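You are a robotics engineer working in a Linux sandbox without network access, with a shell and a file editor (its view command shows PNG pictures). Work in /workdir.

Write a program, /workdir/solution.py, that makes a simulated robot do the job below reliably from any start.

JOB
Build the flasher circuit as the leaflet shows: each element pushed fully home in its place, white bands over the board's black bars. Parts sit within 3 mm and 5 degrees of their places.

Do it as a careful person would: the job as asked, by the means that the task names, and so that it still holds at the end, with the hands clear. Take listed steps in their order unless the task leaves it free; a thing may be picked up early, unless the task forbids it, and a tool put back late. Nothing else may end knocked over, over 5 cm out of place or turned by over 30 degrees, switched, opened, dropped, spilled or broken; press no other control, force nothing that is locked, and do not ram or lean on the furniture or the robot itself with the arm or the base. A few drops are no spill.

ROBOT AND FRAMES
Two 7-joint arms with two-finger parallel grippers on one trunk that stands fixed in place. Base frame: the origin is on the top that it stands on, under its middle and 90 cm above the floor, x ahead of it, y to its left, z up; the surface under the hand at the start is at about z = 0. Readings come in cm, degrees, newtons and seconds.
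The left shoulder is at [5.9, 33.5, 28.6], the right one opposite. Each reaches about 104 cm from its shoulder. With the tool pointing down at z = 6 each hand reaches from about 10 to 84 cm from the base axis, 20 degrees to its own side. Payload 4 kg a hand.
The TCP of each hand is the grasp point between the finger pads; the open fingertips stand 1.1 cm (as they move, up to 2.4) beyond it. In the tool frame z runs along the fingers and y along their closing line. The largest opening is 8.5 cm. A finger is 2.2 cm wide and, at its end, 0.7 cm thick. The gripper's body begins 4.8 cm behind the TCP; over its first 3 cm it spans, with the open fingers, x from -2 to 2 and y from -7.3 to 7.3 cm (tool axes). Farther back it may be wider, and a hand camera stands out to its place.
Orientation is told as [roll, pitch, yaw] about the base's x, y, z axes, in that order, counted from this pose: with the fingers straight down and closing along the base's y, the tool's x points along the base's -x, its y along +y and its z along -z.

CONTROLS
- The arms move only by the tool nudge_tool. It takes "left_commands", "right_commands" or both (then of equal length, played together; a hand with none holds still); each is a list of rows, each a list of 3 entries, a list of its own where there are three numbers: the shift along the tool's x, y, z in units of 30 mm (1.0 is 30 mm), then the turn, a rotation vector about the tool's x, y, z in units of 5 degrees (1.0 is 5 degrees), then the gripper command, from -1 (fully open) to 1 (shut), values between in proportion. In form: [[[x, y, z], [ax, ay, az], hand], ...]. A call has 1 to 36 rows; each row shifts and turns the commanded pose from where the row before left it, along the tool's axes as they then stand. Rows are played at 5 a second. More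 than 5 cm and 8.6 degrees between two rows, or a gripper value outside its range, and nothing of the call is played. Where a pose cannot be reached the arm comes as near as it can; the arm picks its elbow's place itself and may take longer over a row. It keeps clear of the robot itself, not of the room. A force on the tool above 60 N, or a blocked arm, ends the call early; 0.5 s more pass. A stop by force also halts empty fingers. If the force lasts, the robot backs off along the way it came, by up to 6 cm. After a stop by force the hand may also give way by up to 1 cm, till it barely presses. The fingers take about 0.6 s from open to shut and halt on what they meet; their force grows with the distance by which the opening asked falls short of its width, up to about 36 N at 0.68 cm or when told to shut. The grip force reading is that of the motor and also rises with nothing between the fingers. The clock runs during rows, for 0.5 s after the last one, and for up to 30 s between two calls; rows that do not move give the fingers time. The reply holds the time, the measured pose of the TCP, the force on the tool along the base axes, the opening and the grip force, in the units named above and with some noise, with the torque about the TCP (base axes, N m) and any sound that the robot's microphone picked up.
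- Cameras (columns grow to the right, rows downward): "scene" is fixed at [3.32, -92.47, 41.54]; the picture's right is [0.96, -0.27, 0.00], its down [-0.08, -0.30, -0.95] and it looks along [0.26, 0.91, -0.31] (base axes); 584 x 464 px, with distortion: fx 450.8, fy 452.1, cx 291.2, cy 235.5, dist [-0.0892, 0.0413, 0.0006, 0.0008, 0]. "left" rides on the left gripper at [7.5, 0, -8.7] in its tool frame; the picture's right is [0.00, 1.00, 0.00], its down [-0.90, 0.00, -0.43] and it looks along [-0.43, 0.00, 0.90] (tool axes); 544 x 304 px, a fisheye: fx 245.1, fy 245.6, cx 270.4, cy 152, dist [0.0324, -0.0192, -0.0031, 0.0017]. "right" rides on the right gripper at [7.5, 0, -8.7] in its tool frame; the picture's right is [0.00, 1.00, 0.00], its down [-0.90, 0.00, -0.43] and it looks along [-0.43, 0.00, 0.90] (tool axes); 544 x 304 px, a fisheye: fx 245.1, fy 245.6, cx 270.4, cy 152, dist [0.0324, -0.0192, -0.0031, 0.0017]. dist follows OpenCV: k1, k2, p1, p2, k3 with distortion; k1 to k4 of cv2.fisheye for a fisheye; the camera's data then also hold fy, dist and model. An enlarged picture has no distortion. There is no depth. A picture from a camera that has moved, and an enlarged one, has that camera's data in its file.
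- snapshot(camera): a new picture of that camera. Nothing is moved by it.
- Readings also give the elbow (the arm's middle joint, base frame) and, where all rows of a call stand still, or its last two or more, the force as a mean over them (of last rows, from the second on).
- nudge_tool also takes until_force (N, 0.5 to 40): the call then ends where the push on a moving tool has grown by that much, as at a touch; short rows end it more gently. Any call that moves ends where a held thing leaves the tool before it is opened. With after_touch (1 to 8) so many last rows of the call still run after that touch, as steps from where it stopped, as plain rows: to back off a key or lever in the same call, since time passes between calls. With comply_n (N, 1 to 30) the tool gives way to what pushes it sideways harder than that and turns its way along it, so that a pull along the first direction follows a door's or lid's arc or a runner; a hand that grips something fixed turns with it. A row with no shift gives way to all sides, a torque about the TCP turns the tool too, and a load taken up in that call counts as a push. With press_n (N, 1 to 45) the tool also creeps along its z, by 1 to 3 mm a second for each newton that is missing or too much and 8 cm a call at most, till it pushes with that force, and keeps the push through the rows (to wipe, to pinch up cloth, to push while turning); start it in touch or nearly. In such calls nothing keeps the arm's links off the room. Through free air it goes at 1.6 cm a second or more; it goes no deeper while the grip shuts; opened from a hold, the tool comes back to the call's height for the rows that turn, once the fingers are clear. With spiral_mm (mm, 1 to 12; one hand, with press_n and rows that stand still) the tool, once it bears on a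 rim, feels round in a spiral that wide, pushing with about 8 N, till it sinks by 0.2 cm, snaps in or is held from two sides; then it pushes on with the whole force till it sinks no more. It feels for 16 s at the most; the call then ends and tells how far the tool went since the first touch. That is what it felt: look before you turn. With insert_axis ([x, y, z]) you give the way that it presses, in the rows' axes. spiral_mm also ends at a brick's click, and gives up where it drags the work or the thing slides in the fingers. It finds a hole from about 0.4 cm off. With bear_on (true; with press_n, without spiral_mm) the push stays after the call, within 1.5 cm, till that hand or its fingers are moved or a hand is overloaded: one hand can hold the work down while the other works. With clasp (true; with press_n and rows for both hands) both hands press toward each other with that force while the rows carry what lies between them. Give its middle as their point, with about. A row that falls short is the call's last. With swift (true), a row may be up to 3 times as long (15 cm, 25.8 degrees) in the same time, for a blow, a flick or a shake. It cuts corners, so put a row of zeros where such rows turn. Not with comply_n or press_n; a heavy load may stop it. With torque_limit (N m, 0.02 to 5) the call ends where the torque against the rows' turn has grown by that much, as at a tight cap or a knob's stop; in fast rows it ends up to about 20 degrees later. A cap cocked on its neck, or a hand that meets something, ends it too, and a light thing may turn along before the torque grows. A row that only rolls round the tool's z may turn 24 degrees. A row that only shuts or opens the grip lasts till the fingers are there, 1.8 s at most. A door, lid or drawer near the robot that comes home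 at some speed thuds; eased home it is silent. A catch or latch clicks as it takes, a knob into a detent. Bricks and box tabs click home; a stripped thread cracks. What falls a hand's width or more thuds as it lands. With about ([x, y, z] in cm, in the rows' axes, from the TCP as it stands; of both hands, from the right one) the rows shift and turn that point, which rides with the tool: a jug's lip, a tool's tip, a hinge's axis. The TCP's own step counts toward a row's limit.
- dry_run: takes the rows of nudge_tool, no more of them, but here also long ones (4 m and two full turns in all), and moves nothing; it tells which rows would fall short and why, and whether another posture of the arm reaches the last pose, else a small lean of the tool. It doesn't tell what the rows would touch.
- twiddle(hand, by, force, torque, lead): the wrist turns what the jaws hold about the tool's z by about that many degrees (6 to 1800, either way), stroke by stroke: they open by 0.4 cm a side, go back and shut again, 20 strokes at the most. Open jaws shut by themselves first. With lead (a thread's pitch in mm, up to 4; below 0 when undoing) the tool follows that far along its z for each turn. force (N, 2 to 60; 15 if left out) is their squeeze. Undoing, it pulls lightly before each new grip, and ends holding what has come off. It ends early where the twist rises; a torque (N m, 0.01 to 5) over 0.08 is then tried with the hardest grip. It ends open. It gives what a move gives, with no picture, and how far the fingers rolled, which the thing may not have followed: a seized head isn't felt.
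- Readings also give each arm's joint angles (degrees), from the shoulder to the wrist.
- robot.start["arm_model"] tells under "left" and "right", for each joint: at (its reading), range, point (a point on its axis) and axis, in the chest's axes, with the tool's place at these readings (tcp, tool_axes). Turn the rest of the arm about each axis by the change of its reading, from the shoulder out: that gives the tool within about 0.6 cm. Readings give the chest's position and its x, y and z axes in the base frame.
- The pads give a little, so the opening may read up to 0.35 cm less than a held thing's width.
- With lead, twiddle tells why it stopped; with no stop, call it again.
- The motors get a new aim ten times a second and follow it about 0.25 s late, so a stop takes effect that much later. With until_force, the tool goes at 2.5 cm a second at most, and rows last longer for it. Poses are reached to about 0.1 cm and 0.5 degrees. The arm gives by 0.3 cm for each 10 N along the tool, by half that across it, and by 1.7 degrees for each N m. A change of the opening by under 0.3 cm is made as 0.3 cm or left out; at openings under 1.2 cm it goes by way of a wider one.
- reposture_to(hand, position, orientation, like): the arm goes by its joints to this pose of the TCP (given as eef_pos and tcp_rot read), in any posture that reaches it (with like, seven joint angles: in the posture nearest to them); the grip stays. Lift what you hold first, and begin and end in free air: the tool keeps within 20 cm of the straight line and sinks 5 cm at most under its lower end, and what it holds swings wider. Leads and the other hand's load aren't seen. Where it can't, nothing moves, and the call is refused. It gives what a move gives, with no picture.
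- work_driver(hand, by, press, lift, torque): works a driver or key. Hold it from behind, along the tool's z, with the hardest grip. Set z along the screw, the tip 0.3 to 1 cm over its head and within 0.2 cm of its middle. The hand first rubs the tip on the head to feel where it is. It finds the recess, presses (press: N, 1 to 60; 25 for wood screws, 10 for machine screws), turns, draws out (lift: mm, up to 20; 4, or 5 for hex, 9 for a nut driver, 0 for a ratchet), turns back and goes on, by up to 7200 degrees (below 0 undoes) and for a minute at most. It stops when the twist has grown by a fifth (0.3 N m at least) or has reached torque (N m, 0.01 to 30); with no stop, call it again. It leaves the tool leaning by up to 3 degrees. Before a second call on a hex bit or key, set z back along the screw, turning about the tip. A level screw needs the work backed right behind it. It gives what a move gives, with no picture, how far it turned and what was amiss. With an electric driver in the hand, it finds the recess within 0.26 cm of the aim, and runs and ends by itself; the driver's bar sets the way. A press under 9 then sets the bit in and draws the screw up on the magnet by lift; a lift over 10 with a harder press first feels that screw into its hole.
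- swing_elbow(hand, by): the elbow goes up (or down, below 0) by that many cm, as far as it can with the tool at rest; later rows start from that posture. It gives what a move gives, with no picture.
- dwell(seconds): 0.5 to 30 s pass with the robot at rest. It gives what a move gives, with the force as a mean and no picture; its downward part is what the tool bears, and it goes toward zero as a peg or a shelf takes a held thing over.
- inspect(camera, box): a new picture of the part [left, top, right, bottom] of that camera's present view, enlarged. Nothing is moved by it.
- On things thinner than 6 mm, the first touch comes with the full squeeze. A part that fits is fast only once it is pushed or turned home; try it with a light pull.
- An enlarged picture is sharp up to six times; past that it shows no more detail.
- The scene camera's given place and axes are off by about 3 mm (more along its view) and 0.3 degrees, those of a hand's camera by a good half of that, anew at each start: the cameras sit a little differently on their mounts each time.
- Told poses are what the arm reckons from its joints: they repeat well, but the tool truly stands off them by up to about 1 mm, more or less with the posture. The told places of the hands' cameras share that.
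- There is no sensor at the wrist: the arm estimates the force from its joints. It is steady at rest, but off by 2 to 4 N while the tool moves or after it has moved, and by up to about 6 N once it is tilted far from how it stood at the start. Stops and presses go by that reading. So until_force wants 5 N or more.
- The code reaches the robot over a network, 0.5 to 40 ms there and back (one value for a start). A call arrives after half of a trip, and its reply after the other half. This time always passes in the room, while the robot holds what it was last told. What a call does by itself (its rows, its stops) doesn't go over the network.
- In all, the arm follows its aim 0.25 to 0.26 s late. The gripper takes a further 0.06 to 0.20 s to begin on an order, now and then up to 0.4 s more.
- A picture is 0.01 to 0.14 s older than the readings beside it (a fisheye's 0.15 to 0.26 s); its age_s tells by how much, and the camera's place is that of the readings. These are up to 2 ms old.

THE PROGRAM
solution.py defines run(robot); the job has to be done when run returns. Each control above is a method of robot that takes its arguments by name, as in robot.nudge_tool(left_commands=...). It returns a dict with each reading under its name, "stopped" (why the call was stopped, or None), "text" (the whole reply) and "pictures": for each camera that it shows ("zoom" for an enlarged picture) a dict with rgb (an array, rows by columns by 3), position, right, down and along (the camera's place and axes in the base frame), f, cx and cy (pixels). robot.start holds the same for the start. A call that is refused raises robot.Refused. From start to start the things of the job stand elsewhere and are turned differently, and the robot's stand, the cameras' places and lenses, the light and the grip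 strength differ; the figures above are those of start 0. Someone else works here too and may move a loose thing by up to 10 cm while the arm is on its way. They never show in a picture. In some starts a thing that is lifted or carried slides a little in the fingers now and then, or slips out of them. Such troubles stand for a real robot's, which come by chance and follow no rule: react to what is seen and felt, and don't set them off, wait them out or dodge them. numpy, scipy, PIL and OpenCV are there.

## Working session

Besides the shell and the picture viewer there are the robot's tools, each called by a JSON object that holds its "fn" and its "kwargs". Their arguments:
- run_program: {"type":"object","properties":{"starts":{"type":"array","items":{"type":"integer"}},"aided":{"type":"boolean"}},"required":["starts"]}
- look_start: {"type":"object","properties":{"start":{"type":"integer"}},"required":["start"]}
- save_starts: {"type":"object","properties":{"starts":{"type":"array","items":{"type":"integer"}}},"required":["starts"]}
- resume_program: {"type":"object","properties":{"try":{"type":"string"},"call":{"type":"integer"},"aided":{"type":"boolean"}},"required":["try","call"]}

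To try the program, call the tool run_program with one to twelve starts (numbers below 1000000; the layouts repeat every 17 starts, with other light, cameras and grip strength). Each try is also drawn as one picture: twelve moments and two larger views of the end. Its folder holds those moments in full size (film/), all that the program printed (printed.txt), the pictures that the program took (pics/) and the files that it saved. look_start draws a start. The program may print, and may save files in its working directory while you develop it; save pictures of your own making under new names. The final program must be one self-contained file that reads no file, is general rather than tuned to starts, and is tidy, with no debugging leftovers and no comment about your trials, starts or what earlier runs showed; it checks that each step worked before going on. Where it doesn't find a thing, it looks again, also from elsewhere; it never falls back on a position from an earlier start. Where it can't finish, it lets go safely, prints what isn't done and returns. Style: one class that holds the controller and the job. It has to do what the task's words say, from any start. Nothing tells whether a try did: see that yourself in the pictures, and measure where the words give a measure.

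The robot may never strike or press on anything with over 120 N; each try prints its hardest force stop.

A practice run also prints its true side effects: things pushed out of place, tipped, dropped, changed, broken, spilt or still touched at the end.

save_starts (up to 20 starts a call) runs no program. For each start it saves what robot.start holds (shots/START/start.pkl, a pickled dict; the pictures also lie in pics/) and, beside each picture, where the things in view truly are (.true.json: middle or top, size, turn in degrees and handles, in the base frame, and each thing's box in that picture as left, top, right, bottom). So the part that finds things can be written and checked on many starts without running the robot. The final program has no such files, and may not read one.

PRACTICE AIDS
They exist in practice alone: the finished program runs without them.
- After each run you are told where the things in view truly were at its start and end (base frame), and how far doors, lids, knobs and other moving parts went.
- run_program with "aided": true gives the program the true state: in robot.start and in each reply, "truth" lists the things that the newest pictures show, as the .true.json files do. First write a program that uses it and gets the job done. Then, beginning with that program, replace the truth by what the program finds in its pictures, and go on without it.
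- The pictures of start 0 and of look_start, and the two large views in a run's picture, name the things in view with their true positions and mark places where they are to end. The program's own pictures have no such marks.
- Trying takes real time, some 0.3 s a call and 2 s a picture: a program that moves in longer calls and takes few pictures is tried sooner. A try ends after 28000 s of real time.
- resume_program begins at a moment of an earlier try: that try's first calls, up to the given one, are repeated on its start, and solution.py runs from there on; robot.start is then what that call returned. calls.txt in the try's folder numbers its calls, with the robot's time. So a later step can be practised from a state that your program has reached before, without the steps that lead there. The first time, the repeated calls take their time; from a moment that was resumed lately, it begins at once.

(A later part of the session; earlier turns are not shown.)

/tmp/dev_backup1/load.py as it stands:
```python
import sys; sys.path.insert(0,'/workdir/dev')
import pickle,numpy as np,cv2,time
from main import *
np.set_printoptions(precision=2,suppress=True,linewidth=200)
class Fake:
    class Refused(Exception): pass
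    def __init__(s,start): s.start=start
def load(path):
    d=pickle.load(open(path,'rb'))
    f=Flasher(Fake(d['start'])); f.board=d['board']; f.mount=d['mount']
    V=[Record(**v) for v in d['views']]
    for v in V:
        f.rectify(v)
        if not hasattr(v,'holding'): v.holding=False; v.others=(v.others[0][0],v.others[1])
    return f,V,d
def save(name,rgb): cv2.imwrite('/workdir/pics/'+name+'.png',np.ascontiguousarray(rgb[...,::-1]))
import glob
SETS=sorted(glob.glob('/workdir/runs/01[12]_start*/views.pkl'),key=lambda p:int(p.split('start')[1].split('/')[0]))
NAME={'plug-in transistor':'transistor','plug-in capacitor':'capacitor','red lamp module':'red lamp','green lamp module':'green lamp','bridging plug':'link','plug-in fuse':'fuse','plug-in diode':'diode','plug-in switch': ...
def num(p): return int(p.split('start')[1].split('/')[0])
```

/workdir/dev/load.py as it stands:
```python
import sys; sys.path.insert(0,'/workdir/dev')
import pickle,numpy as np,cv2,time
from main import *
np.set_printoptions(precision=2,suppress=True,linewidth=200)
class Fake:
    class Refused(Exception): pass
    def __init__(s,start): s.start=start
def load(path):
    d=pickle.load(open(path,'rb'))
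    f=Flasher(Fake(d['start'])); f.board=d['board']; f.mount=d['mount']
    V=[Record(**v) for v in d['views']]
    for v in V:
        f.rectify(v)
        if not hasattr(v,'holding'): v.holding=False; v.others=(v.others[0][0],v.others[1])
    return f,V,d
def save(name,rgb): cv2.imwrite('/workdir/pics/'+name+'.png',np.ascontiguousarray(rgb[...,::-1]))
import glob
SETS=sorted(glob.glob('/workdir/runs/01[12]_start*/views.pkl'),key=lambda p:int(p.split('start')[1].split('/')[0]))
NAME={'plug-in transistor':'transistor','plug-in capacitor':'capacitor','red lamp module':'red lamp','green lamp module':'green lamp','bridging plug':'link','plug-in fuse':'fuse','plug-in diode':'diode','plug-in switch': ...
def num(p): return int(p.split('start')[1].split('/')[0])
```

```bash
cd /workdir; cat dev/p0_head.py dev/p4_fit.py
```

```text
"""Builds the flasher circuit on its plug-in board.

Lengths are in cm and angles in radians unless a name says otherwise. A pose is a 4 x 4 matrix in the base
frame. An element's own frame sits in the middle of its body: x along it, y across it, z from its pins to its
top. The board's frame sits in the middle of its top: x away from the reader, y to the reader's left.
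"""
import bisect
import itertools
import warnings
from types import SimpleNamespace as Record

import cv2
import numpy as np
from scipy import ndimage
from scipy.optimize import least_squares
from scipy.spatial.transform import Rotation

HANDS = ("left", "right")
OTHER = {"left": "right", "right": "left"}
SIDE = {"left": 1, "right": -1}
DOWN = np.diag([-1.0, 1.0, -1.0])
UP = np.array([0.0, 0.0, 1.0])
CUBE_TURNS = Rotation.create_group("O").as_matrix().round()
CAMERA_AT = np.array([7.5, 0.0, -8.7])
CAMERA_LEAN = np.radians(25.5)
WIDE_BOXES = ([95, 0, 275, 180], [265, 0, 445, 180])
HOVER = 8.0
TOUCH, PUSH = 8.0, 38.0
GOES = 12
HARD = 8.0
FAIR = {"link": 0.38, "switch": 0.45}

# The kit. Places are listed in the leaflet's order: kind, x, y and the turn of the element in degrees.
PLACES = [
    ("transistor", -5.0, 8.0, 0), ("transistor", -5.0, -12.2, 0),
    ("capacitor", -0.8, 2.9, 90), ("capacitor", -0.8, -9.1, 90),
    ("yellow resistor", 2.0, 7.05, 0), ("yellow resistor", 2.0, -13.15, 0),
    ("blue resistor", 6.4, -0.9, 0), ("blue resistor", 6.4, -5.3, 0),
    ("green lamp", 6.4, -13.15, 0), ("red lamp", 6.4, 7.05, 0),
    ("link", -4.2, -0.9, 0), ("link", -4.2, -5.3, 0), ("link", -8.8, 10.8, 90),
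    ("switch", 6.4, 13.2, 0), ("diode", 2.0, 13.2, 0), ("fuse", -2.4, 13.2, 0),
]
KINDS = list(dict.fromkeys(place[0] for place in PLACES))
BANDED = ("capacitor", "green lamp", "red lamp", "diode")
KEYED = BANDED + ("transistor",)
SLABS = ("rack", "tray")
JUNCTIONS = [(9.18, 7.05), (9.18, -0.9), (9.18, -5.3), (-0.8, 7.05), (-0.8, -0.9), (-0.8, -5.3),
             (-0.8, -13.15), (-8.8, 7.05)]
BOARD = np.array([21.0, 31.0, 2.4])
HALF = {kind: np.array([1.8, 0.85, 1.25]) for kind in KINDS}
HALF.update({"transistor": np.array([1.8, 1.8, 1.25]), "link": np.array([1.8, 0.85, 0.95])})
PINS = {kind: np.array([[0.95, 0.0], [-0.95, 0.0]]) for kind in KINDS}
PINS["transistor"] = np.array([[0.95, -0.95], [-0.95, -0.95], [0.0, 0.95]])
PIN_LENGTH, PIN_RADIUS, SOCKET_RADIUS, SOCKET_RIM, BEVEL = 1.5, 0.2, 0.25, 0.1, 0.1
BAND, BAR, RING = 0.55, 1.65, 1.22
SYMBOL = [((0, 0.42), (0, 1.65)), ((-0.65, 0.42), (0.65, 0.42)), ((0.3, 0.42), (0.95, -0.7)),
          ((-0.3, 0.42), (-0.95, -0.7)), ((0.95, -0.7), (1.55, -0.7)), ((-0.95, -0.7), (-1.55, -0.7))]
HALF.update({"rack": np.array([12.5, 4.8, 1.0]), "tray": np.array([14.0, 6.6, 0.35])})
LEAFLET, LEAFLET_LEAN = (19.5, 42.0, 32.0), np.radians(30)

# Colours beside the board's white, as logarithms: red over green, blue over green, brightness.
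COLOURS = {
    "table": (0.09, -0.14, -0.41), "wood": (0.28, -0.44, -0.55), "link": (0.01, -0.02, 0.0),
    "switch": (-0.01, 0.04, -0.5), "transistor": (0.02, 0.02, -1.5), "capacitor": (-1.0, 0.0, -0.8),
    "yellow resistor": (0.2, -1.25, -0.55), "blue resistor": (-0.5, 0.58, -0.78), "fuse": (0.35, 0.64, -0.72),
    "green lamp": (-0.75, -0.62, -0.95), "red lamp": (1.15, -0.05, -0.98), "diode": (0.67, -0.9, -0.78),
}
NAMES = list(COLOURS)
LOOK_ALIKE = (("link", "switch"), ("switch", "transistor"))
#GLOBALS

def pose_of(rotation=None, position=None):
    """A pose, or a stack of poses, from rotation matrices and positions."""
    rotation = np.eye(3) if rotation is None else np.asarray(rotation, float)
    position = np.zeros(3) if position is None else np.asarray(position, float)
    pose = np.zeros(np.broadcast_shapes(rotation.shape[:-2], position.shape[:-1]) + (4, 4))
    pose[..., :3, :3], pose[..., :3, 3], pose[..., 3, 3] = rotation, position, 1.0
    return pose


def shift(x=0.0, y=0.0, z=0.0):
    return pose_of(position=np.stack(np.broadcast_arrays(x, y, z), -1))


def turn(x=0.0, y=0.0, z=0.0):
    vector = np.stack(np.broadcast_arrays(x, y, z), -1).astype(float)
    return pose_of(Rotation.from_rotvec(vector.reshape(-1, 3)).as_matrix().reshape(vector.shape + (3,)))


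def twist(vector):
    """The pose made of a shift and a rotation vector, six numbers along the last axis."""
    parts = np.moveaxis(np.asarray(vector, float), -1, 0)
    return shift(*parts[:3]) @ turn(*parts[3:6])


def inverse(pose):
    back = np.swapaxes(pose[..., :3, :3], -1, -2)
    return pose_of(back, -(back @ pose[..., :3, 3:])[..., 0])


def carry(pose, points):
    """Points (n, 3) of the frame of each pose, told in the outer frame."""
    return points @ np.swapaxes(pose[..., :3, :3], -1, -2) + pose[..., None, :3, 3]


def angle_of(pose):
    return np.arccos(np.clip((np.trace(pose[..., :3, :3], axis1=-2, axis2=-1) - 1) / 2, -1, 1))


def length(vectors):
    return np.sqrt(np.einsum("...i,...i->...", vectors, vectors))


def unit(vectors):
    return vectors / np.maximum(length(vectors), 1e-9)[..., None]


def aligned(pose, direction, goal):
    """The pose turned about its own middle by the least that takes a direction to a goal."""
    axis = np.cross(direction, goal)
    spin = unit(axis) * np.arctan2(length(axis), direction @ goal)
    return pose_of(turn(*spin)[:3, :3] @ pose[:3, :3], pose[:3, 3])


def best_of(options):
    """Of pairs of a thing and its merit, the one with the highest merit."""
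    return max(options, key=lambda option: option[1])


def between(start, goal, step=4.5, swing=np.radians(8)):
    """Evenly spaced poses on the straight way from start (left out) to goal."""
    move = goal[:3, 3] - start[:3, 3]
    spin = Rotation.from_matrix(start[:3, :3].T @ goal[:3, :3]).as_rotvec()
    count = max(1, int(np.ceil(max(length(move) / step, length(spin) / swing))))
    share = np.arange(1, count + 1)[:, None] / count
    return pose_of(start[:3, :3] @ turn(*(share * spin).T)[:, :3, :3], start[:3, 3] + share * move)


def block(frame, low, high):
    """A box as (pose of its middle, half sizes), from two of its corners in a frame."""
    low, high = np.asarray(low, float), np.asarray(high, float)
    return frame @ shift(*(low + high) / 2), np.abs(high - low) / 2


def corners_of(half):
    return np.array(list(itertools.product((-1, 1), repeat=3))) * half


def distance_to(boxes, points):
    """Signed distance from each point to the nearest of the boxes."""
    nearest = np.full(points.shape[:-1], 99.0)
    for pose, half in boxes:
        over = np.abs((points - pose[:3, 3]) @ pose[:3, :3]) - half
        worst = np.maximum(np.maximum(over[..., 0], over[..., 1]), over[..., 2])
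        nearest = np.minimum(nearest, length(np.maximum(over, 0)) + np.minimum(worst, 0))
    return nearest


def hidden_by(boxes, eye, points):
    """Whether a box stands between the eye and each point."""
    hidden = np.zeros(points.shape[:-1], bool)
    for pose, half in boxes:
        start = (eye - pose[:3, 3]) @ pose[:3, :3]
        way = (points - eye) @ pose[:3, :3] + 1e-9
        middle, spread = -start / way, np.abs(half / way)
        enter, leave = (middle - spread).max(-1), (middle + spread).min(-1)
        hidden |= (enter < leave) & (enter < 1) & (leave > 0)
    return hidden


def sample(image, pixels):
    """Bilinear values of an image at pixel places of any shape."""
    flat = pixels.reshape(-1, 2).astype(np.float32)
    padded = np.concatenate([flat, np.zeros((-len(flat) % 512 or 512, 2), np.float32)]).reshape(-1, 512, 2)
    values = cv2.remap(image, padded, None, cv2.INTER_LINEAR, borderMode=cv2.BORDER_REPLICATE)
    return values.reshape((-1,) + image.shape[2:])[:len(flat)].reshape(pixels.shape[:-1] + image.shape[2:])


class Flasher:
    """The controller of both arms and the job that they do."""

    def __init__(self, robot):
        self.robot = robot
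        self.state = robot.start
        self.random = np.random.default_rng(0)
        self.arm = {hand: self.read_arm(hand) for hand in HANDS}
        self.aim = {hand: self.tool(hand) for hand in HANDS}
        self.grip = {hand: -1.0 for hand in HANDS}
        self.held = {hand: None for hand in HANDS}
        self.mount = {hand: np.zeros(7) for hand in HANDS}
        self.white = {hand: np.zeros(3, np.float32) for hand in HANDS}
        self.colours = dict(COLOURS)
        self.board = None
        self.fixtures = None
        self.slabs = []
        self.parts = []
        self.misses = []
        self.phantoms = []
        self.outlines = {}
        self.places = [Record(kind=kind, frame=shift(x, y) @ turn(z=np.radians(spin)), part=None)
                       for kind, x, y, spin in PLACES]
        middles, radii = self.spheres("left", self.joints("left"))
        self.wall = max(46.0, (middles[0, :, 1] + radii).max() - 1.0)

    # ---- fitting boxes to pictures ----

    def patches(self, views, kind, centre, covers, detail=20.0, most=4):
        """Cut-outs of the views that show a point best, each with a map of how well its colours suit a kind."""
        radius, ranked, found = length(HALF[kind]) + 2.0, [], []
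        probes = centre + corners_of(HALF[kind] if kind in SLABS else np.full(3, 0.7))
        for view in views:
            shown = (self.in_sight(view, probes) & ~hidden_by(covers, view.eye, probes)).mean()
            if shown > 0.2:
                ranked.append([shown ** 2 / length(view.eye - centre), view])
        while ranked and len(found) < most:
            view = ranked.pop(int(np.argmax([entry[0] for entry in ranked])))[1]
            for entry in ranked:
                entry[0] *= min(1.0, 0.3 + 2 * length(unit(entry[1].eye - centre) - unit(view.eye - centre)))
            density = view.f / max((centre - view.eye) @ view.pose[:3, 2], 5.0)
            low, high = (np.clip(self.project(view, centre) + side * radius * density, 0, view.rgb.shape[0])
                         for side in (-1, 1))
            patch = self.cut_out(view, low, high, min(1.0, detail / density))
            density = min(density, detail)
            unlike = self.unlikeness(patch)
            own = NAMES.index("wood" if kind in SLABS else kind)
            likeness = 0.5 + 0.5 * np.tanh((np.delete(unlike, own, -1).min(-1) - unlike[..., own]) / 1.5)
            patch.image = np.dstack([patch.tones * (1.5, 1.5, 1), likeness]).astype(np.float32)
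            brush = np.ones((int(0.12 * density) * 2 + 3,) * 2, np.uint8)
            patch.lines = np.tanh(cv2.morphologyEx(patch.image[..., 2].copy(), cv2.MORPH_TOPHAT, brush) / 0.3)
            for pose, half in covers:
                inner, eye = carry(inverse(pose), np.array([centre, view.eye]))
                face = np.argmax(np.abs(inner) - half)
                if eye[face] * np.sign(inner[face]) < half[face]:
                    self.blot(patch, patch.free, carry(pose, corners_of(half)))
            patch.free[[0, -1]] = patch.free[:, [0, -1]] = 0
            patch.grain = max(0.04, 1.3 / density)
            found.append(patch)
        return found

    def agreement(self, patches, kind, poses, reach=0.0):
        """How well the edges of a box in each pose lie on the edges and colours that the patches show."""
        half, along = HALF[kind], np.repeat(np.arange(3), 3)
        first, second = (along + 1) % 3, (along + 2) % 3
        signs = np.zeros((9, 3))
        signs[range(9), first], signs[range(9), second] = np.tile([[1, 1, -1], [1, -1, 1]], 3)
        axes, core = np.eye(3)[along], half - BEVEL
        steps = axes[:, None] * (core[along, None] * np.linspace(-0.85, 0.85, 6))[..., None]
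        widths = np.array([1.0, 0.35, 0.65, 0.65, 0.35, 1.0])
        total, weights = np.zeros((2, len(poses)))
        for patch in patches:
            eye = carry(inverse(poses), patch.eye[None])
            facing = np.abs(eye[:, 0]) > core
            faces = sum(facing[:, axis] * (signs[range(9), axis] > 0) * 1 for axis in (first, second))
            middles = signs * np.sign(eye) * core
            across = np.cross(axes, unit(middles - eye))
            weight = length(across) * half[along]
            across = unit(across) * np.sign((across * middles).sum(-1, keepdims=True))
            offsets = np.outer(np.maximum(reach * widths, patch.grain), (-1, 1)) + BEVEL * (faces == 1)[..., None, None]
            points = (middles[:, :, None] + steps)[..., None, :] + offsets[..., None] * across[:, :, None, None]
            pixels = self.project(patch, carry(poses, points.reshape(len(poses), -1, 3)))
            seen = sample(patch.image, pixels).reshape(len(poses), 9, 6, 2, 4)
            shown = sample(patch.free, pixels).reshape(len(poses), 9, 6, 2).min(-1) * weight[..., None]
            change = seen[..., 0, :] - seen[..., 1, :]
            contrast = length(change[..., :3])
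            contrast = contrast ** 2 / (contrast ** 2 + 0.02)
            outline = shown * (faces == 1)[..., None]
            total += (outline * (contrast + change[..., 3])).sum((1, 2)) / 2
            total += (shown * (faces == 2)[..., None] * (contrast - 0.25 + np.abs(change[..., 3]))).sum((1, 2)) / 3
            weights += outline.sum((1, 2))
            if kind == "transistor":
                total += outline.sum((1, 2)) * 0.45 * self.ring_seen(patch, poses, eye, reach)
        return total / (weights + 3 * half.sum() / 4)

    def ring_seen(self, patch, poses, eye, reach):
        """How much of a transistor's white ring shows on the broad face that each pose turns to the eye."""
        angles = np.linspace(0, 2 * np.pi, 16, endpoint=False)
        radii = RING + np.linspace(-0.5, 0.5, 5)[:, None] * reach
        ring = np.stack([radii * np.cos(angles), radii * np.sin(angles), 0 * radii * angles], -1).reshape(-1, 3)
        points = carry(poses, ring + UP * np.sign(eye) * HALF["transistor"])
        seen = sample(patch.lines, self.project(patch, points)).reshape(len(poses), 5, -1).max(1).mean(1)
        return np.maximum(seen - 0.35, 0) / 0.65 * np.clip(3 * np.abs(unit(eye)[:, 0, 2]) - 1, 0, 1)

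    def polish(self, patches, kind, pose, spread, frame=np.eye(4), rounds=10, count=90, trust=0.002):
        """The best pose near a given one, and its agreement; spread is the doubt along and about a frame's axes."""
        spread, pivot = np.asarray(spread, float), pose_of(frame[:3, :3], pose[:3, 3])
        mean, scatter, rest = np.zeros(6), np.eye(6), inverse(pivot) @ pose
        widest = min(0.45, 1.2 * max(spread[:3].max(), spread[3:].max() * HALF[kind].max()))
        for reach in np.geomspace(widest, 0.06, rounds):
            steps = mean + self.random.normal(size=(count, 6)) @ np.linalg.cholesky(scatter + 1e-6 * np.eye(6)).T
            merit = self.agreement(patches, kind, pivot @ twist(steps * spread) @ rest, reach)
            best = steps[np.argsort(trust * (steps ** 2) @ (spread > 0) - merit)[:count // 7]]
            scatter = 0.3 * scatter + 0.7 * (best - mean).T @ (best - mean) / len(best)
            mean = best.mean(0)
        pose = pivot @ twist(mean * spread) @ rest
        return pose, self.agreement(patches, kind, pose[None], 0.15)[0]

    def pins_seen(self, patches, kind, pose, covers):
        """Above zero where pins show as this pose has them, below zero where they should show and don't."""
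        depths = HALF[kind][2] + np.array([0.35, 0.6, 0.85, 1.1, 1.3])
        points = carry(pose, np.array([[x, y, -depth] for x, y in PINS[kind] for depth in depths]))
        total = 0.0
        for patch in patches:
            across = np.cross(pose[:3, 2], unit(points - patch.eye))
            offsets = np.array([-0.42, -0.12, 0, 0.12, 0.42])[:, None, None] * unit(across)
            pixels = self.project(patch, points + offsets)
            seen = sample(patch.image, pixels)[..., :3]
            ridge = (length(seen[1:4] - (seen[0] + seen[4]) / 2) - 0.6 * length(seen[0] - seen[4])).max(0).clip(0)
            shown = sample(patch.free, pixels).min(0)
            shown *= ~hidden_by(covers + [(pose, HALF[kind] + 0.1)], patch.eye, points)
            total += (shown * length(across) ** 2 * (ridge ** 2 / (ridge ** 2 + 0.012) - 0.35)).mean()
        return total / len(patches)

    def print_seen(self, patches, kind, pose):
        """Above zero where the white band, or a transistor's symbol, shows on the top as this pose has it."""
        if kind == "transistor":
            strokes = np.array(SYMBOL, float)
            bright = np.vstack([np.linspace(start, end, 6)[1:-1] for start, end in strokes])
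            aside = np.repeat(unit(strokes[:, 1] - strokes[:, 0]) @ [[0, 1], [-1, 0]], 4, axis=0)
            spots = bright + np.array([-0.24, -0.06, 0, 0.06, 0.24])[:, None, None] * aside
        elif kind in BANDED:
            band = np.array(list(itertools.product(1.8 - BAND * np.array([0.35, 0.7]), (-0.6, -0.35, 0.35, 0.6))))
            spots = np.stack([band, -band])
        else:
            return 0.0
        points = carry(pose @ shift(z=HALF[kind][2]), np.pad(spots, ((0, 0), (0, 0), (0, 1))))
        total = weights = 0.0
        for patch in patches:
            pixels = self.project(patch, points)
            tones = sample(patch.tones, pixels)
            if kind == "transistor":
                lead = (tones[1:4, :, 2].max(0) - tones[[0, 4], :, 2].mean(0)) / 0.4
            else:
                lead = (length(tones[1, :, :2]) - length(tones[0, :, :2])) / 0.35
            weight = sample(patch.free, pixels).min(0) * max(unit(patch.eye - points[0, 0]) @ pose[:3, 2] - 0.25, 0)
            total, weights = total + (weight * np.tanh(lead)).mean(), weights + weight.mean()
        return total / (weights + 0.1)

    @staticmethod
    def twins(kind):
        """The turns that take an element's body into itself."""
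        return pose_of(CUBE_TURNS[np.abs(np.abs(CUBE_TURNS) @ HALF[kind] - HALF[kind]).max(1) < 0.11])

    def orient(self, patches, part, pose, covers):
        """Of the poses that fill the same box, the one that pins and print speak for.

        The element keeps how sure its top and its turn are, and what was sure before counts for the given pose.
        """
        kind, half, twins = part.kind, HALF[part.kind], self.twins(part.kind)
        poses = pose @ twins
        prints = np.array([self.print_seen(patches, kind, option) for option in poses])
        merit = np.array([self.pins_seen(patches, kind, option, covers) for option in poses]) + 0.4 * prints
        merit += min(part.top_sure, 0.5) * (twins[:, 2, 2] > 0.5)
        prints += min(part.turn_sure, 0.6) * (angle_of(twins) < 0.1)
        if part.in_hand is not None:
            merit -= np.abs(twins[:, 1, 2]) * (kind != "transistor")
        else:
            tips = carry(poses, np.c_[PINS[kind], np.full(len(PINS[kind]), -half[2] - PIN_LENGTH)])
            sunk = np.where(poses[:, 2, 2] > 0.95, tips[..., 2].min(1), distance_to(self.room(), tips).min(1))
            afloat = distance_to(self.room(), pose[None, :3, 3])[0] > half[2] + 0.7
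            merit += np.minimum(sunk + 0.4, 0) - (0.1 + 0.3 * afloat) * (poses[:, 2, 2] < -0.8)
        same_top = poses[:, :3, 2] @ poses[merit.argmax(), :3, 2] > 0.5
        best, rival = np.argsort(np.where(same_top, angle_of(twins) / 1e3 - prints, 9))[:2]
        part.top_sure = merit.max() - merit[~same_top].max()
        part.turn_sure = prints[best] - prints[rival] if kind in KEYED else 1.0
        return poses[best]

    def rests(self, kind, point):
        """The level poses in which an element can rest near a point, but for its turn about the vertical."""
        half, supports = HALF[kind], [0.0]
        for pose, size in self.supports():
            if (np.abs(carry(inverse(pose), point[None])[0, :2]) < size[:2] + 1.5).all():
                supports.append(round(pose[2, 3] + size[2], 2))
        ways = [(turn(x=np.pi / 2), half[1]), (turn(), half[2])]
        ways += [(turn(), half[2] + PIN_LENGTH) if kind == "transistor" else (turn(y=np.pi / 2), half[0])]
        return [shift(point[0], point[1], support + height) @ way for support in set(supports) for way, height in ways]

    def levelled(self, kind, pose):
        """The level resting pose that is nearly this one, if there is one."""
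        axis = np.abs(pose[2, :3]).argmax()
        upward = pose[:3, axis] * np.sign(pose[2, axis])
        heights = np.array([rest[2, 3] for rest in self.rests(kind, pose[:3, 3])
                            if abs(np.abs(rest[2, :3]) @ HALF[kind] - HALF[kind][axis]) < 0.11])
        height = heights[np.abs(heights - pose[2, 3]).argmin()]
        if upward[2] < np.cos(np.radians(11)) or abs(height - pose[2, 3]) > 0.5:
            return None
        return aligned(pose_of(pose[:3, :3], np.r_[pose[:2, 3], height]), upward, UP)

    def fit(self, kind, views, point, known=None):
        """The element of a kind that the views show near a point; None if they show none."""
        covers = [box for box in self.obstacles(point, 25, known)[1:] if distance_to([box], point) > 0.3]
        patches = self.patches(views, kind, point, covers)
        if not patches:
            return None
        wide = 0.55 * HALF[kind][1]
        count = 5j if kind == "transistor" else 3j
        grid = np.mgrid[-wide:wide:count, -wide:wide:count, 0:1, 0:1, 0:1, 0:np.pi:np.pi / 12].reshape(6, -1).T
        rays, seeds = np.array([unit(point - patch.eye) for patch in patches]), []
        for rest in self.rests(kind, point):
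            pivot = shift(*point + (rays / rays[:, 2:]).mean(0) * (rest[2, 3] + 0.5 - point[2]) - 0.5 * UP)
            poses = pivot @ twist(grid) @ pose_of(rest[:3, :3])
            merit = self.agreement(patches, kind, poses, 0.45)
            seeds.append((merit.max(), poses[merit.argmax()]))
        seeds = [pose for _, pose in sorted(seeds, key=lambda seed: -seed[0])[:2]]
        before = [] if known is None else [known.pose]
        pose, merit = best_of(self.polish(patches, kind, seed, (0.3, 0.3, 0, 0, 0, 0.15), rounds=7, count=50)
                              for seed in seeds + (before if before and known.level else []))
        part = Record(kind=kind, in_hand=None, level=True, seated=False, merit=merit, top_sure=0.0, turn_sure=0.0)
        part.stereo = max(length(rays - rays[0])) > 0.2
        if part.stereo and 0.25 < merit < (1.2 if kind == "transistor" else 0.88):
            free, gain = self.fit_freely(patches, kind, [pose] + seeds + before)
            level = self.levelled(kind, free)
            if gain > merit + 0.05 and level is not None:
                pose, part.merit = best_of([(pose, merit), self.polish(patches, kind, level, (0.1, 0.1, 0, 0, 0, 0.05))])
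            elif gain > merit + 0.05 and self.propped(kind, free, covers):
                pose, part.merit, part.level = free, gain, False
        part.pose = self.orient(patches, part, pose, covers)
        return part

    def fit_freely(self, patches, kind, seeds):
        """The best pose, tilted or not, near some seeds."""
        free, merit = self.polish(patches, kind, seeds[0], (0.2, 0.2, 0.3, 0.15, 0.15, 0.1), rounds=7, count=60)
        if merit > (1.1 if kind == "transistor" else 0.8):
            return free, merit
        tilts = turn(*0.6 * np.array([[1, -1, 0, 0], [0, 0, 1, -1], [0, 0, 0, 0]]))
        starts = [pose_of(tilt[:3, :3] @ seed[:3, :3], seed[:3, 3]) for seed in seeds[1:3] for tilt in tilts]
        rough, _ = best_of(self.polish(patches, kind, start, (0.3, 0.3, 0.4, 0.25, 0.25, 0.2), rounds=5, count=50)
                           for start in starts + seeds[3:])
        return best_of([(free, merit), self.polish(patches, kind, rough, (0.15,) * 3 + (0.1,) * 3)])

    @staticmethod
    def propped(kind, pose, covers):
        """Whether something stands near enough to hold an element in a tilted pose, pins either way."""
        outside = np.mgrid[-1:1:5j, -1:1:5j, -1:1:5j].reshape(3, -1).T * HALF[kind]
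        tips = [[x, y, side * (HALF[kind][2] + PIN_LENGTH)] for x, y in PINS[kind] for side in (-1, 1)]
        return distance_to(covers, carry(pose, np.vstack([outside, tips]))).min() < 0.4
```

```bash
cd /workdir; cat dev/p6_grasp.py; cat dev/redo.py; cat dev/viz.py
```

```text
    # ---- picking up ----

    def hold(self, kind, spin):
        """The tool's pose in an element's frame when the fingers hold it from above, ready to plug it in."""
        half = HALF[kind]
        return turn(z=spin) @ shift(z=0.7 - half[2] + 0.15 * half[2] + self.tip(2 * half[1])) @ pose_of(DOWN)

    def raw_grasps(self, part):
        """Ways to set the fingers round an element, whatever stands near it: tool poses, openings and uses.

        An element that is taken by its faces from its top can be plugged in, one that is taken by its ends can
        be passed to the other hand, and any other must first be put down where there is room.
        """
        half, grasps = HALF[part.kind], []
        slews = [(0, 0), (0, 0.25), (0, -0.25), (0, 0.5), (0, -0.5), (0.26, 0), (-0.26, 0), (0.5, 0), (-0.5, 0)]
        margins = [(0.7, 0.7), (0.35, 0.35), (0.18, 0.8), (0.8, 0.18)]
        table = itertools.product(np.radians([0, 15, -15, 30, -30, 45, -45]), slews, (2.3, 1.65, 1.4, 1.1, 0.8),
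                                  (0, 0.5, -0.5, 1.0, -1.0), margins)
        pitch, roll, yaw, depth, offset, near, far = np.array([(a, *b, c, d, *e) for a, b, c, d, e in table]).T
        outline = np.vstack([carry(*[pose, corners_of(size)]) for pose, size in self.part_boxes(part.kind, np.eye(4))])
        pad = np.mgrid[-0.96:0.96:8j, 0:1, -3.5:-0.1:12j].reshape(3, -1).T
        for family, axes in enumerate(CUBE_TURNS):
            if (part.pose[2, :3] @ axes[:, 2]) > -0.3 or axes[:, 1].sum() < 0:
                continue
            extent, closing = np.abs(axes.T) @ half, np.abs(axes[:, 1]).argmax()
            tips = shift(offset, 0, depth - extent[2]) @ turn(y=pitch)
            touching = (np.abs(carry(tips, pad)) <= extent + (0, 1, 0)).all(-1).mean(1) * 8.2
            tips = pose_of(axes) @ tips @ turn(x=roll, z=yaw)
            across = carry(inverse(tips), outline)[..., 1]
            low, high = across.min(1) - near, across.max(1) + far
            width = 2 * extent[1] + PIN_LENGTH * (closing == 2)
            tools = part.pose @ tips @ shift(0, (low + high) / 2, -self.tip(width))
            lean = np.arccos(np.clip(-tools[:, 2, 2], -1, 1))
            square = (roll == 0) & (yaw == 0) & (touching > 1.7)
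            towards_top = (np.swapaxes(axes @ turn(y=pitch)[:, :3, :3], 1, 2) @ UP)[:, 2]
            plug = square & (towards_top < -0.99) & (extent[1] == half[1]) & (closing < 2) & (np.abs(offset) < 0.6)
            plug &= (depth > 1.0) & (depth < 2 * half[2] - 0.45)
            handing = square & (np.abs(towards_top - 0.25) < 0.52) & (extent[1] == half[0]) & (np.abs(offset) < 0.6)
            cost = np.where(plug, 0.0, np.where(handing, 1.0, 4.0)) + 0.6 * np.maximum(3.3 - touching, 0) + lean ** 2
            cost += 1.2 * np.abs(pitch) + 4 * np.abs(roll) + 3 * np.abs(yaw) + 0.7 * np.abs(offset)
            cost += 1.2 * (0.7 - np.minimum(near, far)) + 1.0 * (closing == 2)
            for miss in self.misses:
                apart = length(tools[:, :3, 3] - miss[:3, 3]) / 0.8
                cost += 2.5 * np.exp(-apart ** 2 - (1 - (tools[:, :3, 1] @ miss[:3, 1]) ** 2) / 0.06)
            usable = (touching > 0.9) & (lean < 1.0) & (high - low < 8.0) & ((closing < 2) | (depth > 1.0))
            grasps += [Record(cost=cost[i], tool=tools[i], opening=high[i] - low[i], width=width, family=(family, pitch[i]),
                              use="plug" if plug[i] else "pass" if handing[i] else "move")
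                       for i in np.nonzero(usable)[0]]
        return sorted(grasps, key=lambda grasp: grasp.cost)

    def grasps(self, part):
        """The grasps for which the fingers have room, the best first."""
        boxes = self.obstacles(part.pose[:3, 3], 7.5, part)
        ready, corners = [], np.array(list(itertools.product((-1.1, 1.1), (-0.7, 0.7), (0.0,))))
        for grasp in self.raw_grasps(part):
            while ready and ready[0].cost <= grasp.cost:
                yield ready.pop(0)
            shut = corners + np.sign(corners) * (0, grasp.width / 2, 0) + UP * self.tip(grasp.width)
            if distance_to(boxes, carry(grasp.tool, shut)).min() > 0.0 and carry(grasp.tool, shut)[:, 2].min() > 0.2:
                clear = self.hand_clearance(grasp.tool, grasp.opening, boxes[1:], fingers_only=True)
                if clear > 0.08:
                    grasp.cost += 12 * max(0.45 - clear, 0) ** 1.5
                    bisect.insort(ready, grasp, key=lambda entry: entry.cost)
        yield from ready

    def plan_grasp(self, part, pluggers):
        """The best grasp that a hand can reach, with the hand and the posture from which it comes down.

        A grasp that would leave the element in none of the hands that can plug it in only serves to move it.
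        """
        boxes, plans, tried = self.obstacles(part.pose[:3, 3], 25, part), [], set()
        for grasp in self.grasps(part):
            if plans and grasp.cost > min(plan.cost for plan in plans) - 0.2:
                break
            for hand, spin in itertools.product(HANDS, (0, np.pi)):
                tool = grasp.tool @ turn(z=spin)
                hover = tool @ shift(z=-HOVER)
                body = carry(tool, self.hand_points(grasp.opening))[self.hand_points(grasp.opening)[:, 2] < -2.0]
                if (hand, spin, grasp.family) in tried or distance_to(boxes, body).min() < 0.5:
                    continue
                tried.add((hand, spin, grasp.family))
                postures = self.postures(hand, hover, between(hover, tool, 2.0), count=12)
                if len(postures):
                    awkward = grasp.use == "plug" and hand not in pluggers or grasp.use == "pass" and not (
                        OTHER[hand] in pluggers and self.receptions(part.kind, part.pose, tool, grasp.width, 0.4))
                    cost = grasp.cost + 0.4 * self.strain(hand, postures[:1])[0] + 3.0 * awkward
                    plans.append(Record(hand=hand, tool=tool, hover=hover, postures=postures, cost=cost, width=grasp.width,
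                                        opening=grasp.opening, use="move" if awkward else grasp.use))
        return min(plans, key=lambda plan: plan.cost, default=None)

    def approach(self, plan, point):
        """Brings a hand over an element by way of a look from the side, and gives the pictures."""
        hand, views = plan.hand, []
        self.park(OTHER[hand])
        self.set_gap(hand, plan.opening)
        asides = [plan.hover @ shift(*offset) for offset in ((-3, 9, 0), (-3, -9, 0), (-8, 0, -1), (2, 8, -4), (2, -8, -4))]
        for aside in sorted(asides, key=lambda aside: length(aside[:2, 3] - self.spot(0, 0)[:2])):
            way = np.vstack([between(aside, plan.hover), between(plan.hover, plan.tool, 2.0)])
            if self.travel(hand, aside, way):
                views.append(self.picture(hand, point, 5.5))
                break
        there = self.line(hand, plan.hover, rest=2) if views else self.travel(hand, plan.hover, postures=plan.postures)
        return views + [self.picture(hand, point, 5.5)] if there else []

    def refresh(self, part, views):
        """Brings what is known of a loose element up to date. Tells whether it is still the same one."""
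        seen = self.identify(part.kind, views, part.pose[:3, 3], part)
        if seen is None or seen.merit < 0.58:
            self.phantoms.append(part.pose[:3, 3])
            self.search(part.pose[:3, 3])
            return False
        same = seen.kind == part.kind
        if seen.top_sure < 0.15 < part.top_sure and same:
            twins = seen.pose @ self.twins(part.kind)
            seen.pose = twins[angle_of(inverse(part.pose) @ twins).argmin()]
        vars(part).update(vars(seen))
        return same

    def pick(self, part, pluggers):
        """Looks closely at a loose element and lifts it. Gives the plan that it was taken by, or None."""
        plan = self.plan_grasp(part, pluggers)
        if plan is None or plan.cost > HARD:
            if not self.refresh(part, self.look_round(part.pose[:3, 3], 21.0, 6.0)):
                return None
            self.clear_hands()
            plan = self.plan_grasp(part, pluggers)
            if (plan is None or plan.cost > HARD) and self.drag(part):
                return None
        for _ in range(3):
            if plan is None:
                return None
            views = self.approach(plan, part.pose[:3, 3])
            if not views:
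                self.misses.append(plan.tool)
                return None
            if not self.refresh(part, views):
                return None
            before, plan = plan, self.plan_grasp(part, pluggers)
            if plan is not None and plan.hand == before.hand:
                change = inverse(before.hover) @ plan.hover
                way = np.vstack([between(before.hover, plan.hover), between(plan.hover, plan.tool, 2.0)])
                if length(change[:3, 3]) < 4 and angle_of(change) < 0.6:
                    if self.can_go_on(plan.hand, self.joints(plan.hand), way)[0]:
                        return plan if self.grab(part, plan) else None
        return None

    def grab(self, part, plan):
        """Goes down round an element, shuts the fingers and lifts it. Tells whether it came along."""
        hand = plan.hand
        self.set_gap(hand, plan.opening)
        self.play(hand, [plan.hover, plan.tool @ shift(z=-4)], rest=1)
        self.settle(hand, plan.tool @ shift(z=-4), within=0.08, rounds=1)
        if self.line(hand, self.aim[hand] @ shift(z=4), step=0.5, until_force=TOUCH):
            self.set_gap(hand, 0)
            askew = plan.use == "move" and 1.2 < self.gap(hand) < plan.opening - 0.1
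            self.take_on(hand, part, part.pose, self.gap(hand) if askew else plan.width)
            if self.holding(hand):
                self.line(hand, shift(z=3) @ self.aim[hand], step=0.6, until_force=30)
                self.line(hand, shift(z=HOVER) @ plan.tool, step=2.0)
                return self.holding(hand)
            self.held[hand] = None
            self.parts.append(part)
            self.set_gap(hand, max(plan.opening, self.gap(hand) + 0.5))
        self.misses.append(plan.tool)
        self.line(hand, plan.hover, step=2.0)
        return False

    def take_on(self, hand, part, pose, width):
        """Notes that a hand has shut on an element, which the pads have squared up and centred."""
        in_hand, closing = inverse(self.tool(hand)) @ pose, np.array([0.0, 1.0, 0.0])
        axis = in_hand[:3, np.abs(in_hand[1, :3]).argmax()]
        part.in_hand, part.width = aligned(in_hand, axis * np.sign(axis[1]), closing), width
        part.in_hand[1, 3] = PIN_LENGTH / 2 * part.in_hand[1, 2]
        self.held[hand] = part
        self.parts = [other for other in self.parts if other is not part]

    def gauge(self, hand, views):
        """Finds from pictures how an element sits in the fingers. Tells whether it could."""
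        part, tool = self.held[hand], self.tool(hand)
        pose, covers = tool @ part.in_hand, [(tool @ box, half) for box, half in self.hand_boxes(self.gap(hand))[:8]]
        patches = self.patches(views, part.kind, pose[:3, 3], covers, detail=32.0)
        if not patches:
            return False
        found, part.merit = self.polish(patches, part.kind, pose, (0.12, 0.04, 0.12, 0.003, 0.02, 0.003), tool,
                                        trust=0.004 if len(patches) > 1 else 0.015)
        if len(patches) > 1:
            slid, _ = best_of(self.polish(patches, part.kind, tool @ turn(y=tilt) @ part.in_hand,
                                          (0.45, 0.04, 0.45, 0.003, 0.15, 0.003), tool) for tilt in (0, 0.3, -0.3))
            slid, merit = self.polish(patches, part.kind, slid, (0.1, 0.04, 0.1, 0.003, 0.03, 0.003), tool)
            found, part.merit = best_of([(found, part.merit), (slid, merit - 0.04)])
        else:
            part.top_sure = 0.5
        if part.merit > 0.3:
            part.in_hand = inverse(tool) @ self.orient(patches, part, found, covers)
        return part.merit > 0.3

    # ---- putting down ----

    def crowding(self, points, without=None):
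        """How hard it is to get at things in some points: close to others, near tall ones or out of easy reach."""
        cost = np.maximum(6.5 - distance_to(self.obstacles(without=without)[1:], points), 0)
        cost += 0.2 * np.maximum(13 - distance_to(self.tall_things(), points + 8 * UP), 0)
        return cost + 0.1 * np.maximum(length(points - (36, 0, 1)) - 22, 0)

    def free_spots(self, near):
        """Points of the table with room all round them: first those that are near, roomy and easy for both arms."""
        points = carry(self.board, np.mgrid[-24:25:2.0, -36:46:2.0, 1 - BOARD[2]:2 - BOARD[2]].reshape(3, -1).T)
        points = points[(points[:, 0] > 14) & (points[:, 0] < 60)]
        cost = self.crowding(points) + 0.02 * length(points - near)
        for miss in self.misses:
            cost += np.exp(-(length((points - miss[:3, 3])[:, :2]) / 5) ** 2)
        spots = []
        for point in points[np.argsort(cost)]:
            if all(length(point - spot) > 6 for spot in spots) and len(spots) < 12:
                spots.append(point)
        return spots

    def put_down(self, hand):
        """Lays what a hand holds on a free part of the table, as level as the hand can bring it."""
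        part, options = self.held[hand], []
        level = [np.array([0, side, 0]) for side in (-1, 1)]
        if part.kind == "transistor":
            level += [np.array([side, 0, 0]) for side in (-1, 1)] + [UP]
        upright = aligned(self.aim[hand], self.aim[hand][:3, 2], -UP)
        for axis in level:
            rising = (upright @ part.in_hand)[:3, :3] @ axis
            lean = np.arccos(np.clip(rising[2], -1, 1))
            tilt = unit(np.cross(rising, UP)) * (lean if lean < 0.9 else 0.7)
            options.append((turn(*tilt) @ pose_of(upright[:3, :3]), 0.3 * axis[2] - lean))
        points = np.vstack([carry(pose, corners_of(half)) for pose, half in self.part_boxes(part.kind, part.in_hand)])
        for attitude in (best_of(options)[0], pose_of(upright[:3, :3])):
            lowest = carry(attitude, np.vstack([points, self.hand_points(self.gap(hand))]))[:, 2].min()
            for spot, spin in itertools.product(self.free_spots(self.aim[hand][:3, 3]), (0, 0.8, -0.8, 1.6, -1.6, np.pi)):
                if self.gap(hand) < 0.25:
                    return
                part.width, goal = self.gap(hand), shift(spot[0], spot[1], -lowest) @ turn(z=spin) @ attitude
                above = shift(z=6.5) @ goal
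                if self.hand_clearance(goal, part.width + 1.4, self.obstacles(spot, 25)[1:]) > 1.0:
                    if self.travel(hand, above, between(above, goal, 2.0)):
                        self.line(hand, shift(z=3.0) @ goal)
                        self.line(hand, shift(z=-0.3) @ goal, step=0.3, until_force=6)
                        return

    def let_go(self, hand):
        """Opens a hand, draws it back and looks for the element that was in it, further and further afield."""
        part, self.held[hand] = self.held[hand], None
        point = (self.tool(hand) @ part.in_hand)[:3, 3]
        self.set_gap(hand, min(8.5, self.gap(hand) + 1.4))
        if point[2] < 7:
            self.line(hand, self.aim[hand] @ shift(z=-HOVER), step=2.0)
        self.set_gap(hand, 8.5)
        self.search(point)
        if self.missing(part.kind):
            self.search(point, 20.0)
        if self.missing(part.kind):
            self.look_over()

    def get_rid(self, hand):
        """Frees a hand, whether the element is still in it or has slipped out."""
        if self.held[hand] is not None and self.gap(hand) > 0.25:
            self.put_down(hand)
        if self.held[hand] is not None and (self.gap(hand) < 0.25 or self.tool(hand)[2, 3] < 8):
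            self.let_go(hand)

    # ---- sliding out of corners ----

    def slides(self, part):
        """The shifts along which an element is free to slide toward more room, the best first."""
        centre, grid = part.pose[:3, 3], np.mgrid[-1:1:3j, -1:1:3j, -1:1:3j].reshape(3, -1).T
        outline = np.vstack([carry(pose, grid * half) for pose, half in self.part_boxes(part.kind, part.pose)])
        boxes = [box for box in self.obstacles(centre, 16, part)
                 if carry(box[0], corners_of(box[1]))[:, 2].max() > outline[:, 2].min() + 0.5]
        moves = np.array([[far * np.cos(angle), far * np.sin(angle), 0]
                          for far in (3.0, 5.5, 8.0, 11.0) for angle in np.arange(24) * np.pi / 12])
        clear = distance_to(boxes, outline + np.linspace(0, 1, 12)[:, None, None, None] * moves[:, None]).min(-1)
        free = (clear > np.minimum(clear[0], 0.4) - 0.2).all(0) & (centre[0] + moves[:, 0] > min(centre[0], 10))
        gain = self.crowding(centre[None], part) - self.crowding(centre + moves, part) - 0.04 * length(moves)
        return [moves[index] for index in np.argsort(-gain) if free[index] and gain[index] > 0.1]

    def plan_drags(self, part):
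        """Ways to slide an element under the shut fingertips: the hand, its pose at the touch and the shift."""
        top = part.pose[:3, 3] + UP * (HALF[part.kind] / np.maximum(np.abs(part.pose[2, :3]), 1e-6)).min()
        points, boxes, touches = self.hand_points(0), self.obstacles(top, 35, part), []
        for lean, bearing, spin in itertools.product((0, 0.3, 0.55, 0.8, 1.0), range(12), range(4)):
            attitude = turn(z=bearing * np.pi / 6) @ turn(y=lean) @ turn(z=spin * np.pi / 2) @ pose_of(DOWN)
            outside = carry(attitude, points)
            touch = shift(*top - outside[outside[:, 2] < outside[:, 2].min() + 0.05].mean(0)) @ attitude
            clear = distance_to(boxes, carry(touch, points))
            clear = min(3 * clear.min(), clear[points[:, 2] < -2].min())
            if clear > 0.7 and (lean > 0 or spin == 0):
                touches.append((lean - 0.3 * min(clear, 2.5), touch))
        touches.sort(key=lambda option: option[0])
        for move in self.slides(part)[:8]:
            for _, touch in touches[:40]:
                hover, path = touch @ shift(z=-HOVER), between(touch, shift(*move) @ touch, 1.5)
                if distance_to(boxes, carry(np.vstack([path, between(touch, hover, 2.0)]), points)).min() > 0.2:
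                    for hand in sorted(HANDS, key=lambda hand: -SIDE[hand] * top[1]):
                        way = np.vstack([between(hover, touch, 2.0), path])
                        postures = self.postures(hand, hover, way, count=12)
                        if len(postures):
                            yield Record(hand=hand, tool=touch, hover=hover, way=way, postures=postures, move=move)

    def drag(self, part):
        """Slides an element that the fingers can't get round into the open. Tells whether it was tried."""
        for plan in itertools.islice(self.plan_drags(part), 3):
            hand = plan.hand
            self.set_gap(hand, 0)
            if self.travel(hand, plan.hover, plan.way, plan.postures):
                self.line(hand, plan.tool @ shift(z=-2.5), step=2.0, rest=1)
                self.settle(hand, plan.tool @ shift(z=-2.5), within=0.08, rounds=1)
                if self.line(hand, self.aim[hand] @ shift(z=2.0), step=0.5, until_force=TOUCH):
                    if not self.line(hand, shift(z=-1.3) @ self.aim[hand], step=0.15, until_force=5):
                        start = shift(z=-0.25) @ self.tool(hand)
                        self.play(hand, [start], rest=1)
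                        self.line(hand, shift(*plan.move) @ start, step=0.4, until_force=20)
                self.line(hand, shift(z=1.0) @ self.aim[hand])
                self.line(hand, self.aim[hand] @ shift(z=-HOVER), step=2.0)
                self.set_gap(hand, 8.5)
                self.search(part.pose[:3, 3] + plan.move / 2, 11.0)
                return True
        return False

    # ---- passing from hand to hand ----

    def offers(self, giver):
        """Tool poses that hold an element's top out to the other hand, with each hand leaning to its own side."""
        in_hand = self.held[giver].in_hand
        across, down = unit(in_hand[2, :3] + UP), unit(in_hand[2, :3] - UP)
        own = np.column_stack([np.cross(across, down), across, down])
        goal = np.array([[SIDE[giver], 0, 0], [0, -SIDE[giver], 0], [0, 0, -1.0]])
        for x, z, spin in ((32, 13, 0), (36, 17, 0), (34, 20, 0.35), (34, 20, -0.35), (40, 24, 0)):
            yield shift(x, 0, z) @ turn(z=spin) @ pose_of(goal @ own.T) @ inverse(in_hand)

    def receptions(self, kind, pose, tool, gap, margin=0.2):
        """The tool poses in which a hand can take an element without touching the hand that has it."""
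        boxes = [(tool @ box, half) for box, half in self.hand_boxes(gap)]
        goals = [pose @ self.hold(kind, spin) for spin in np.arange(0, 4, 1 if kind == "transistor" else 2) * np.pi / 2]
        return [goal for goal in goals if self.hand_clearance(goal, 2 * HALF[kind][1] + 1.6, boxes) > margin]

    def takings(self, giver):
        part, tool = self.held[giver], self.tool(giver)
        return self.receptions(part.kind, tool @ part.in_hand, tool, self.gap(giver))

    def meet(self, giver):
        """Brings both hands to the middle, the empty one a little way off the element's top."""
        taker = OTHER[giver]
        self.set_gap(taker, 2 * HALF[self.held[giver].kind][1] + 1.6)
        for offer in self.offers(giver):
            self.park(taker)
            if self.travel(giver, offer, between(offer, offer @ shift(z=-HOVER), 2.0)):
                options = []
                for goal in self.takings(giver):
                    hover = goal @ shift(z=-HOVER)
                    postures = self.postures(taker, hover, between(hover, goal, 2.0))
                    if len(postures):
                        options.append((self.strain(taker, postures[:1])[0], hover, goal, postures))
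                for _, hover, goal, postures in sorted(options, key=lambda option: option[0]):
                    if self.travel(taker, hover, between(hover, goal, 2.0), postures):
                        return self.holding(giver)
            if not self.holding(giver):
                break
        return False

    def hand_over(self, giver):
        """Passes an element to the other hand, which takes it by its faces. Tells whether that hand has it."""
        part, taker = self.held[giver], OTHER[giver]
        for _ in range(3):
            if not self.meet(giver):
                return False
            point = (self.tool(giver) @ part.in_hand)[:3, 3]
            if not self.gauge(giver, [self.picture(hand, point, 4.2) for hand in HANDS]):
                return False
            goals = [goal for goal in self.takings(giver) if angle_of(inverse(self.aim[taker]) @ goal) < 0.5]
            if goals and self.holding(giver):
                break
        else:
            return False
        goal = goals[0]
        self.play(taker, [goal @ shift(z=-HOVER), goal @ shift(z=-3)], rest=1)
        self.settle(taker, goal @ shift(z=-3), within=0.08, rounds=1)
        if self.line(taker, self.aim[taker] @ shift(z=3), step=0.5, until_force=TOUCH) and self.holding(giver):
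            pose, width = self.tool(giver) @ part.in_hand, 2 * HALF[part.kind][1]
            self.set_gap(taker, 0)
            if -0.55 < self.gap(taker) - width < 0.3:
                self.held[giver] = None
                self.set_gap(giver, part.width + 1.6)
                self.take_on(taker, part, pose, width)
                self.line(giver, self.aim[giver] @ shift(z=-HOVER), step=2.0)
                self.park(giver)
                return True
            self.set_gap(taker, max(width, self.gap(taker)) + 1.6)
        self.line(taker, goal @ shift(z=-HOVER), step=2.0)
        return False
from viz import *
import os,re
TRUE=NAME
import functools
@functools.lru_cache(None)
def pics_of(run):
    calls=[int(l.split()[0]) for l in open(run+'/calls.txt') if 'inspect' in l]
    mine=[int(l.split()[1]) for l in open(run+'/log.txt') if ' inspect ' in l and 'REFUSED' not in l]
    files=sorted(glob.glob(run+'/pics/*_zoom.png'),key=lambda p:int(os.path.basename(p).split('_')[0]))
    return dict(zip(mine[::-1],files[::-1]))
def undump(path):
    d=pickle.load(open(path,'rb')); run=os.path.dirname(path)
    f=Flasher(Fake(pickle.load(open(run+'/start.pkl','rb')))); vars(f).update(d['self'])
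    V=[]
    for v in d['views']:
        v=Record(**v); v.rgb=np.ascontiguousarray(cv2.imread(pics_of(run)[v.n])[...,::-1]); V.append(v)
    return f,V,d
def true_of(kind,pose,views):
    T=[e for v in views[-1:] for e in (v.truth or []) if TRUE.get(e['name'],e['name'])==kind]
    c=pose[:3,3]-pose[:3,2]*(0.5 if 'lamp' in kind else 0.75)
    return (min(T,key=lambda e:np.linalg.norm(c-e['centre'])),c) if T else (None,c)
from load import *
from mont import mont
EDG=[(a,b) for a in range(8) for b in range(a) if bin(a^b).count('1')==1]
def wire(f,v,im,kind,pose,col=(0,255,0)):
    c=f.project(v,carry(pose,corners_of(HALF[kind])))
    for a,b in EDG: cv2.line(im,tuple(np.int32(c[a]*16)),tuple(np.int32(c[b]*16)),col,1,cv2.LINE_AA,4)
    if kind in PINS:
        for x,y in PINS[kind]:
            c=f.project(v,carry(pose,np.array([[x,y,-HALF[kind][2]],[x,y,-HALF[kind][2]-1.5]])))
            cv2.line(im,tuple(np.int32(c[0]*16)),tuple(np.int32(c[1]*16)),(255,0,255),1,cv2.LINE_AA,4)
        if kind in BANDED: cv2.circle(im,tuple(np.int32(f.project(v,carry(pose,np.array([[1.55,0,1.25]])))[0])),3,(255,0,0),-1)
def show(f,views,kind,pose,size=220,n=4,covers=None):
    pt=pose[:3,3]
    if covers is None: covers=[b for b in f.room()[1:] if distance_to([b],pt)>0.3]
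    out=[]
    for p in f.patches(views,kind,pt,covers,detail=30,most=n):
        a,b,l=np.moveaxis(p.tones,-1,0); g=l-(a+b)/3
        rgb=np.clip(230*np.exp(np.stack([g+a,g,g+b],-1)*0.8),0,255)*(0.5+0.5*p.free[...,None])
        k=size/max(rgb.shape[:2]); q=Record(**vars(p)); q.f=p.f*k; q.middle=(p.middle+0.5)*k-0.5
        for src in (rgb,np.dstack([p.image[...,3]*255]*3)):
            im=cv2.resize(np.uint8(src),None,fx=k,fy=k); wire(f,q,im,kind,pose); out.append(im)
    return out
def scene(p):
    f,V,d=load(p); s=pickle.load(open(p.replace('views','scene'),'rb')); f.__dict__.update(s); return f,V,d
```

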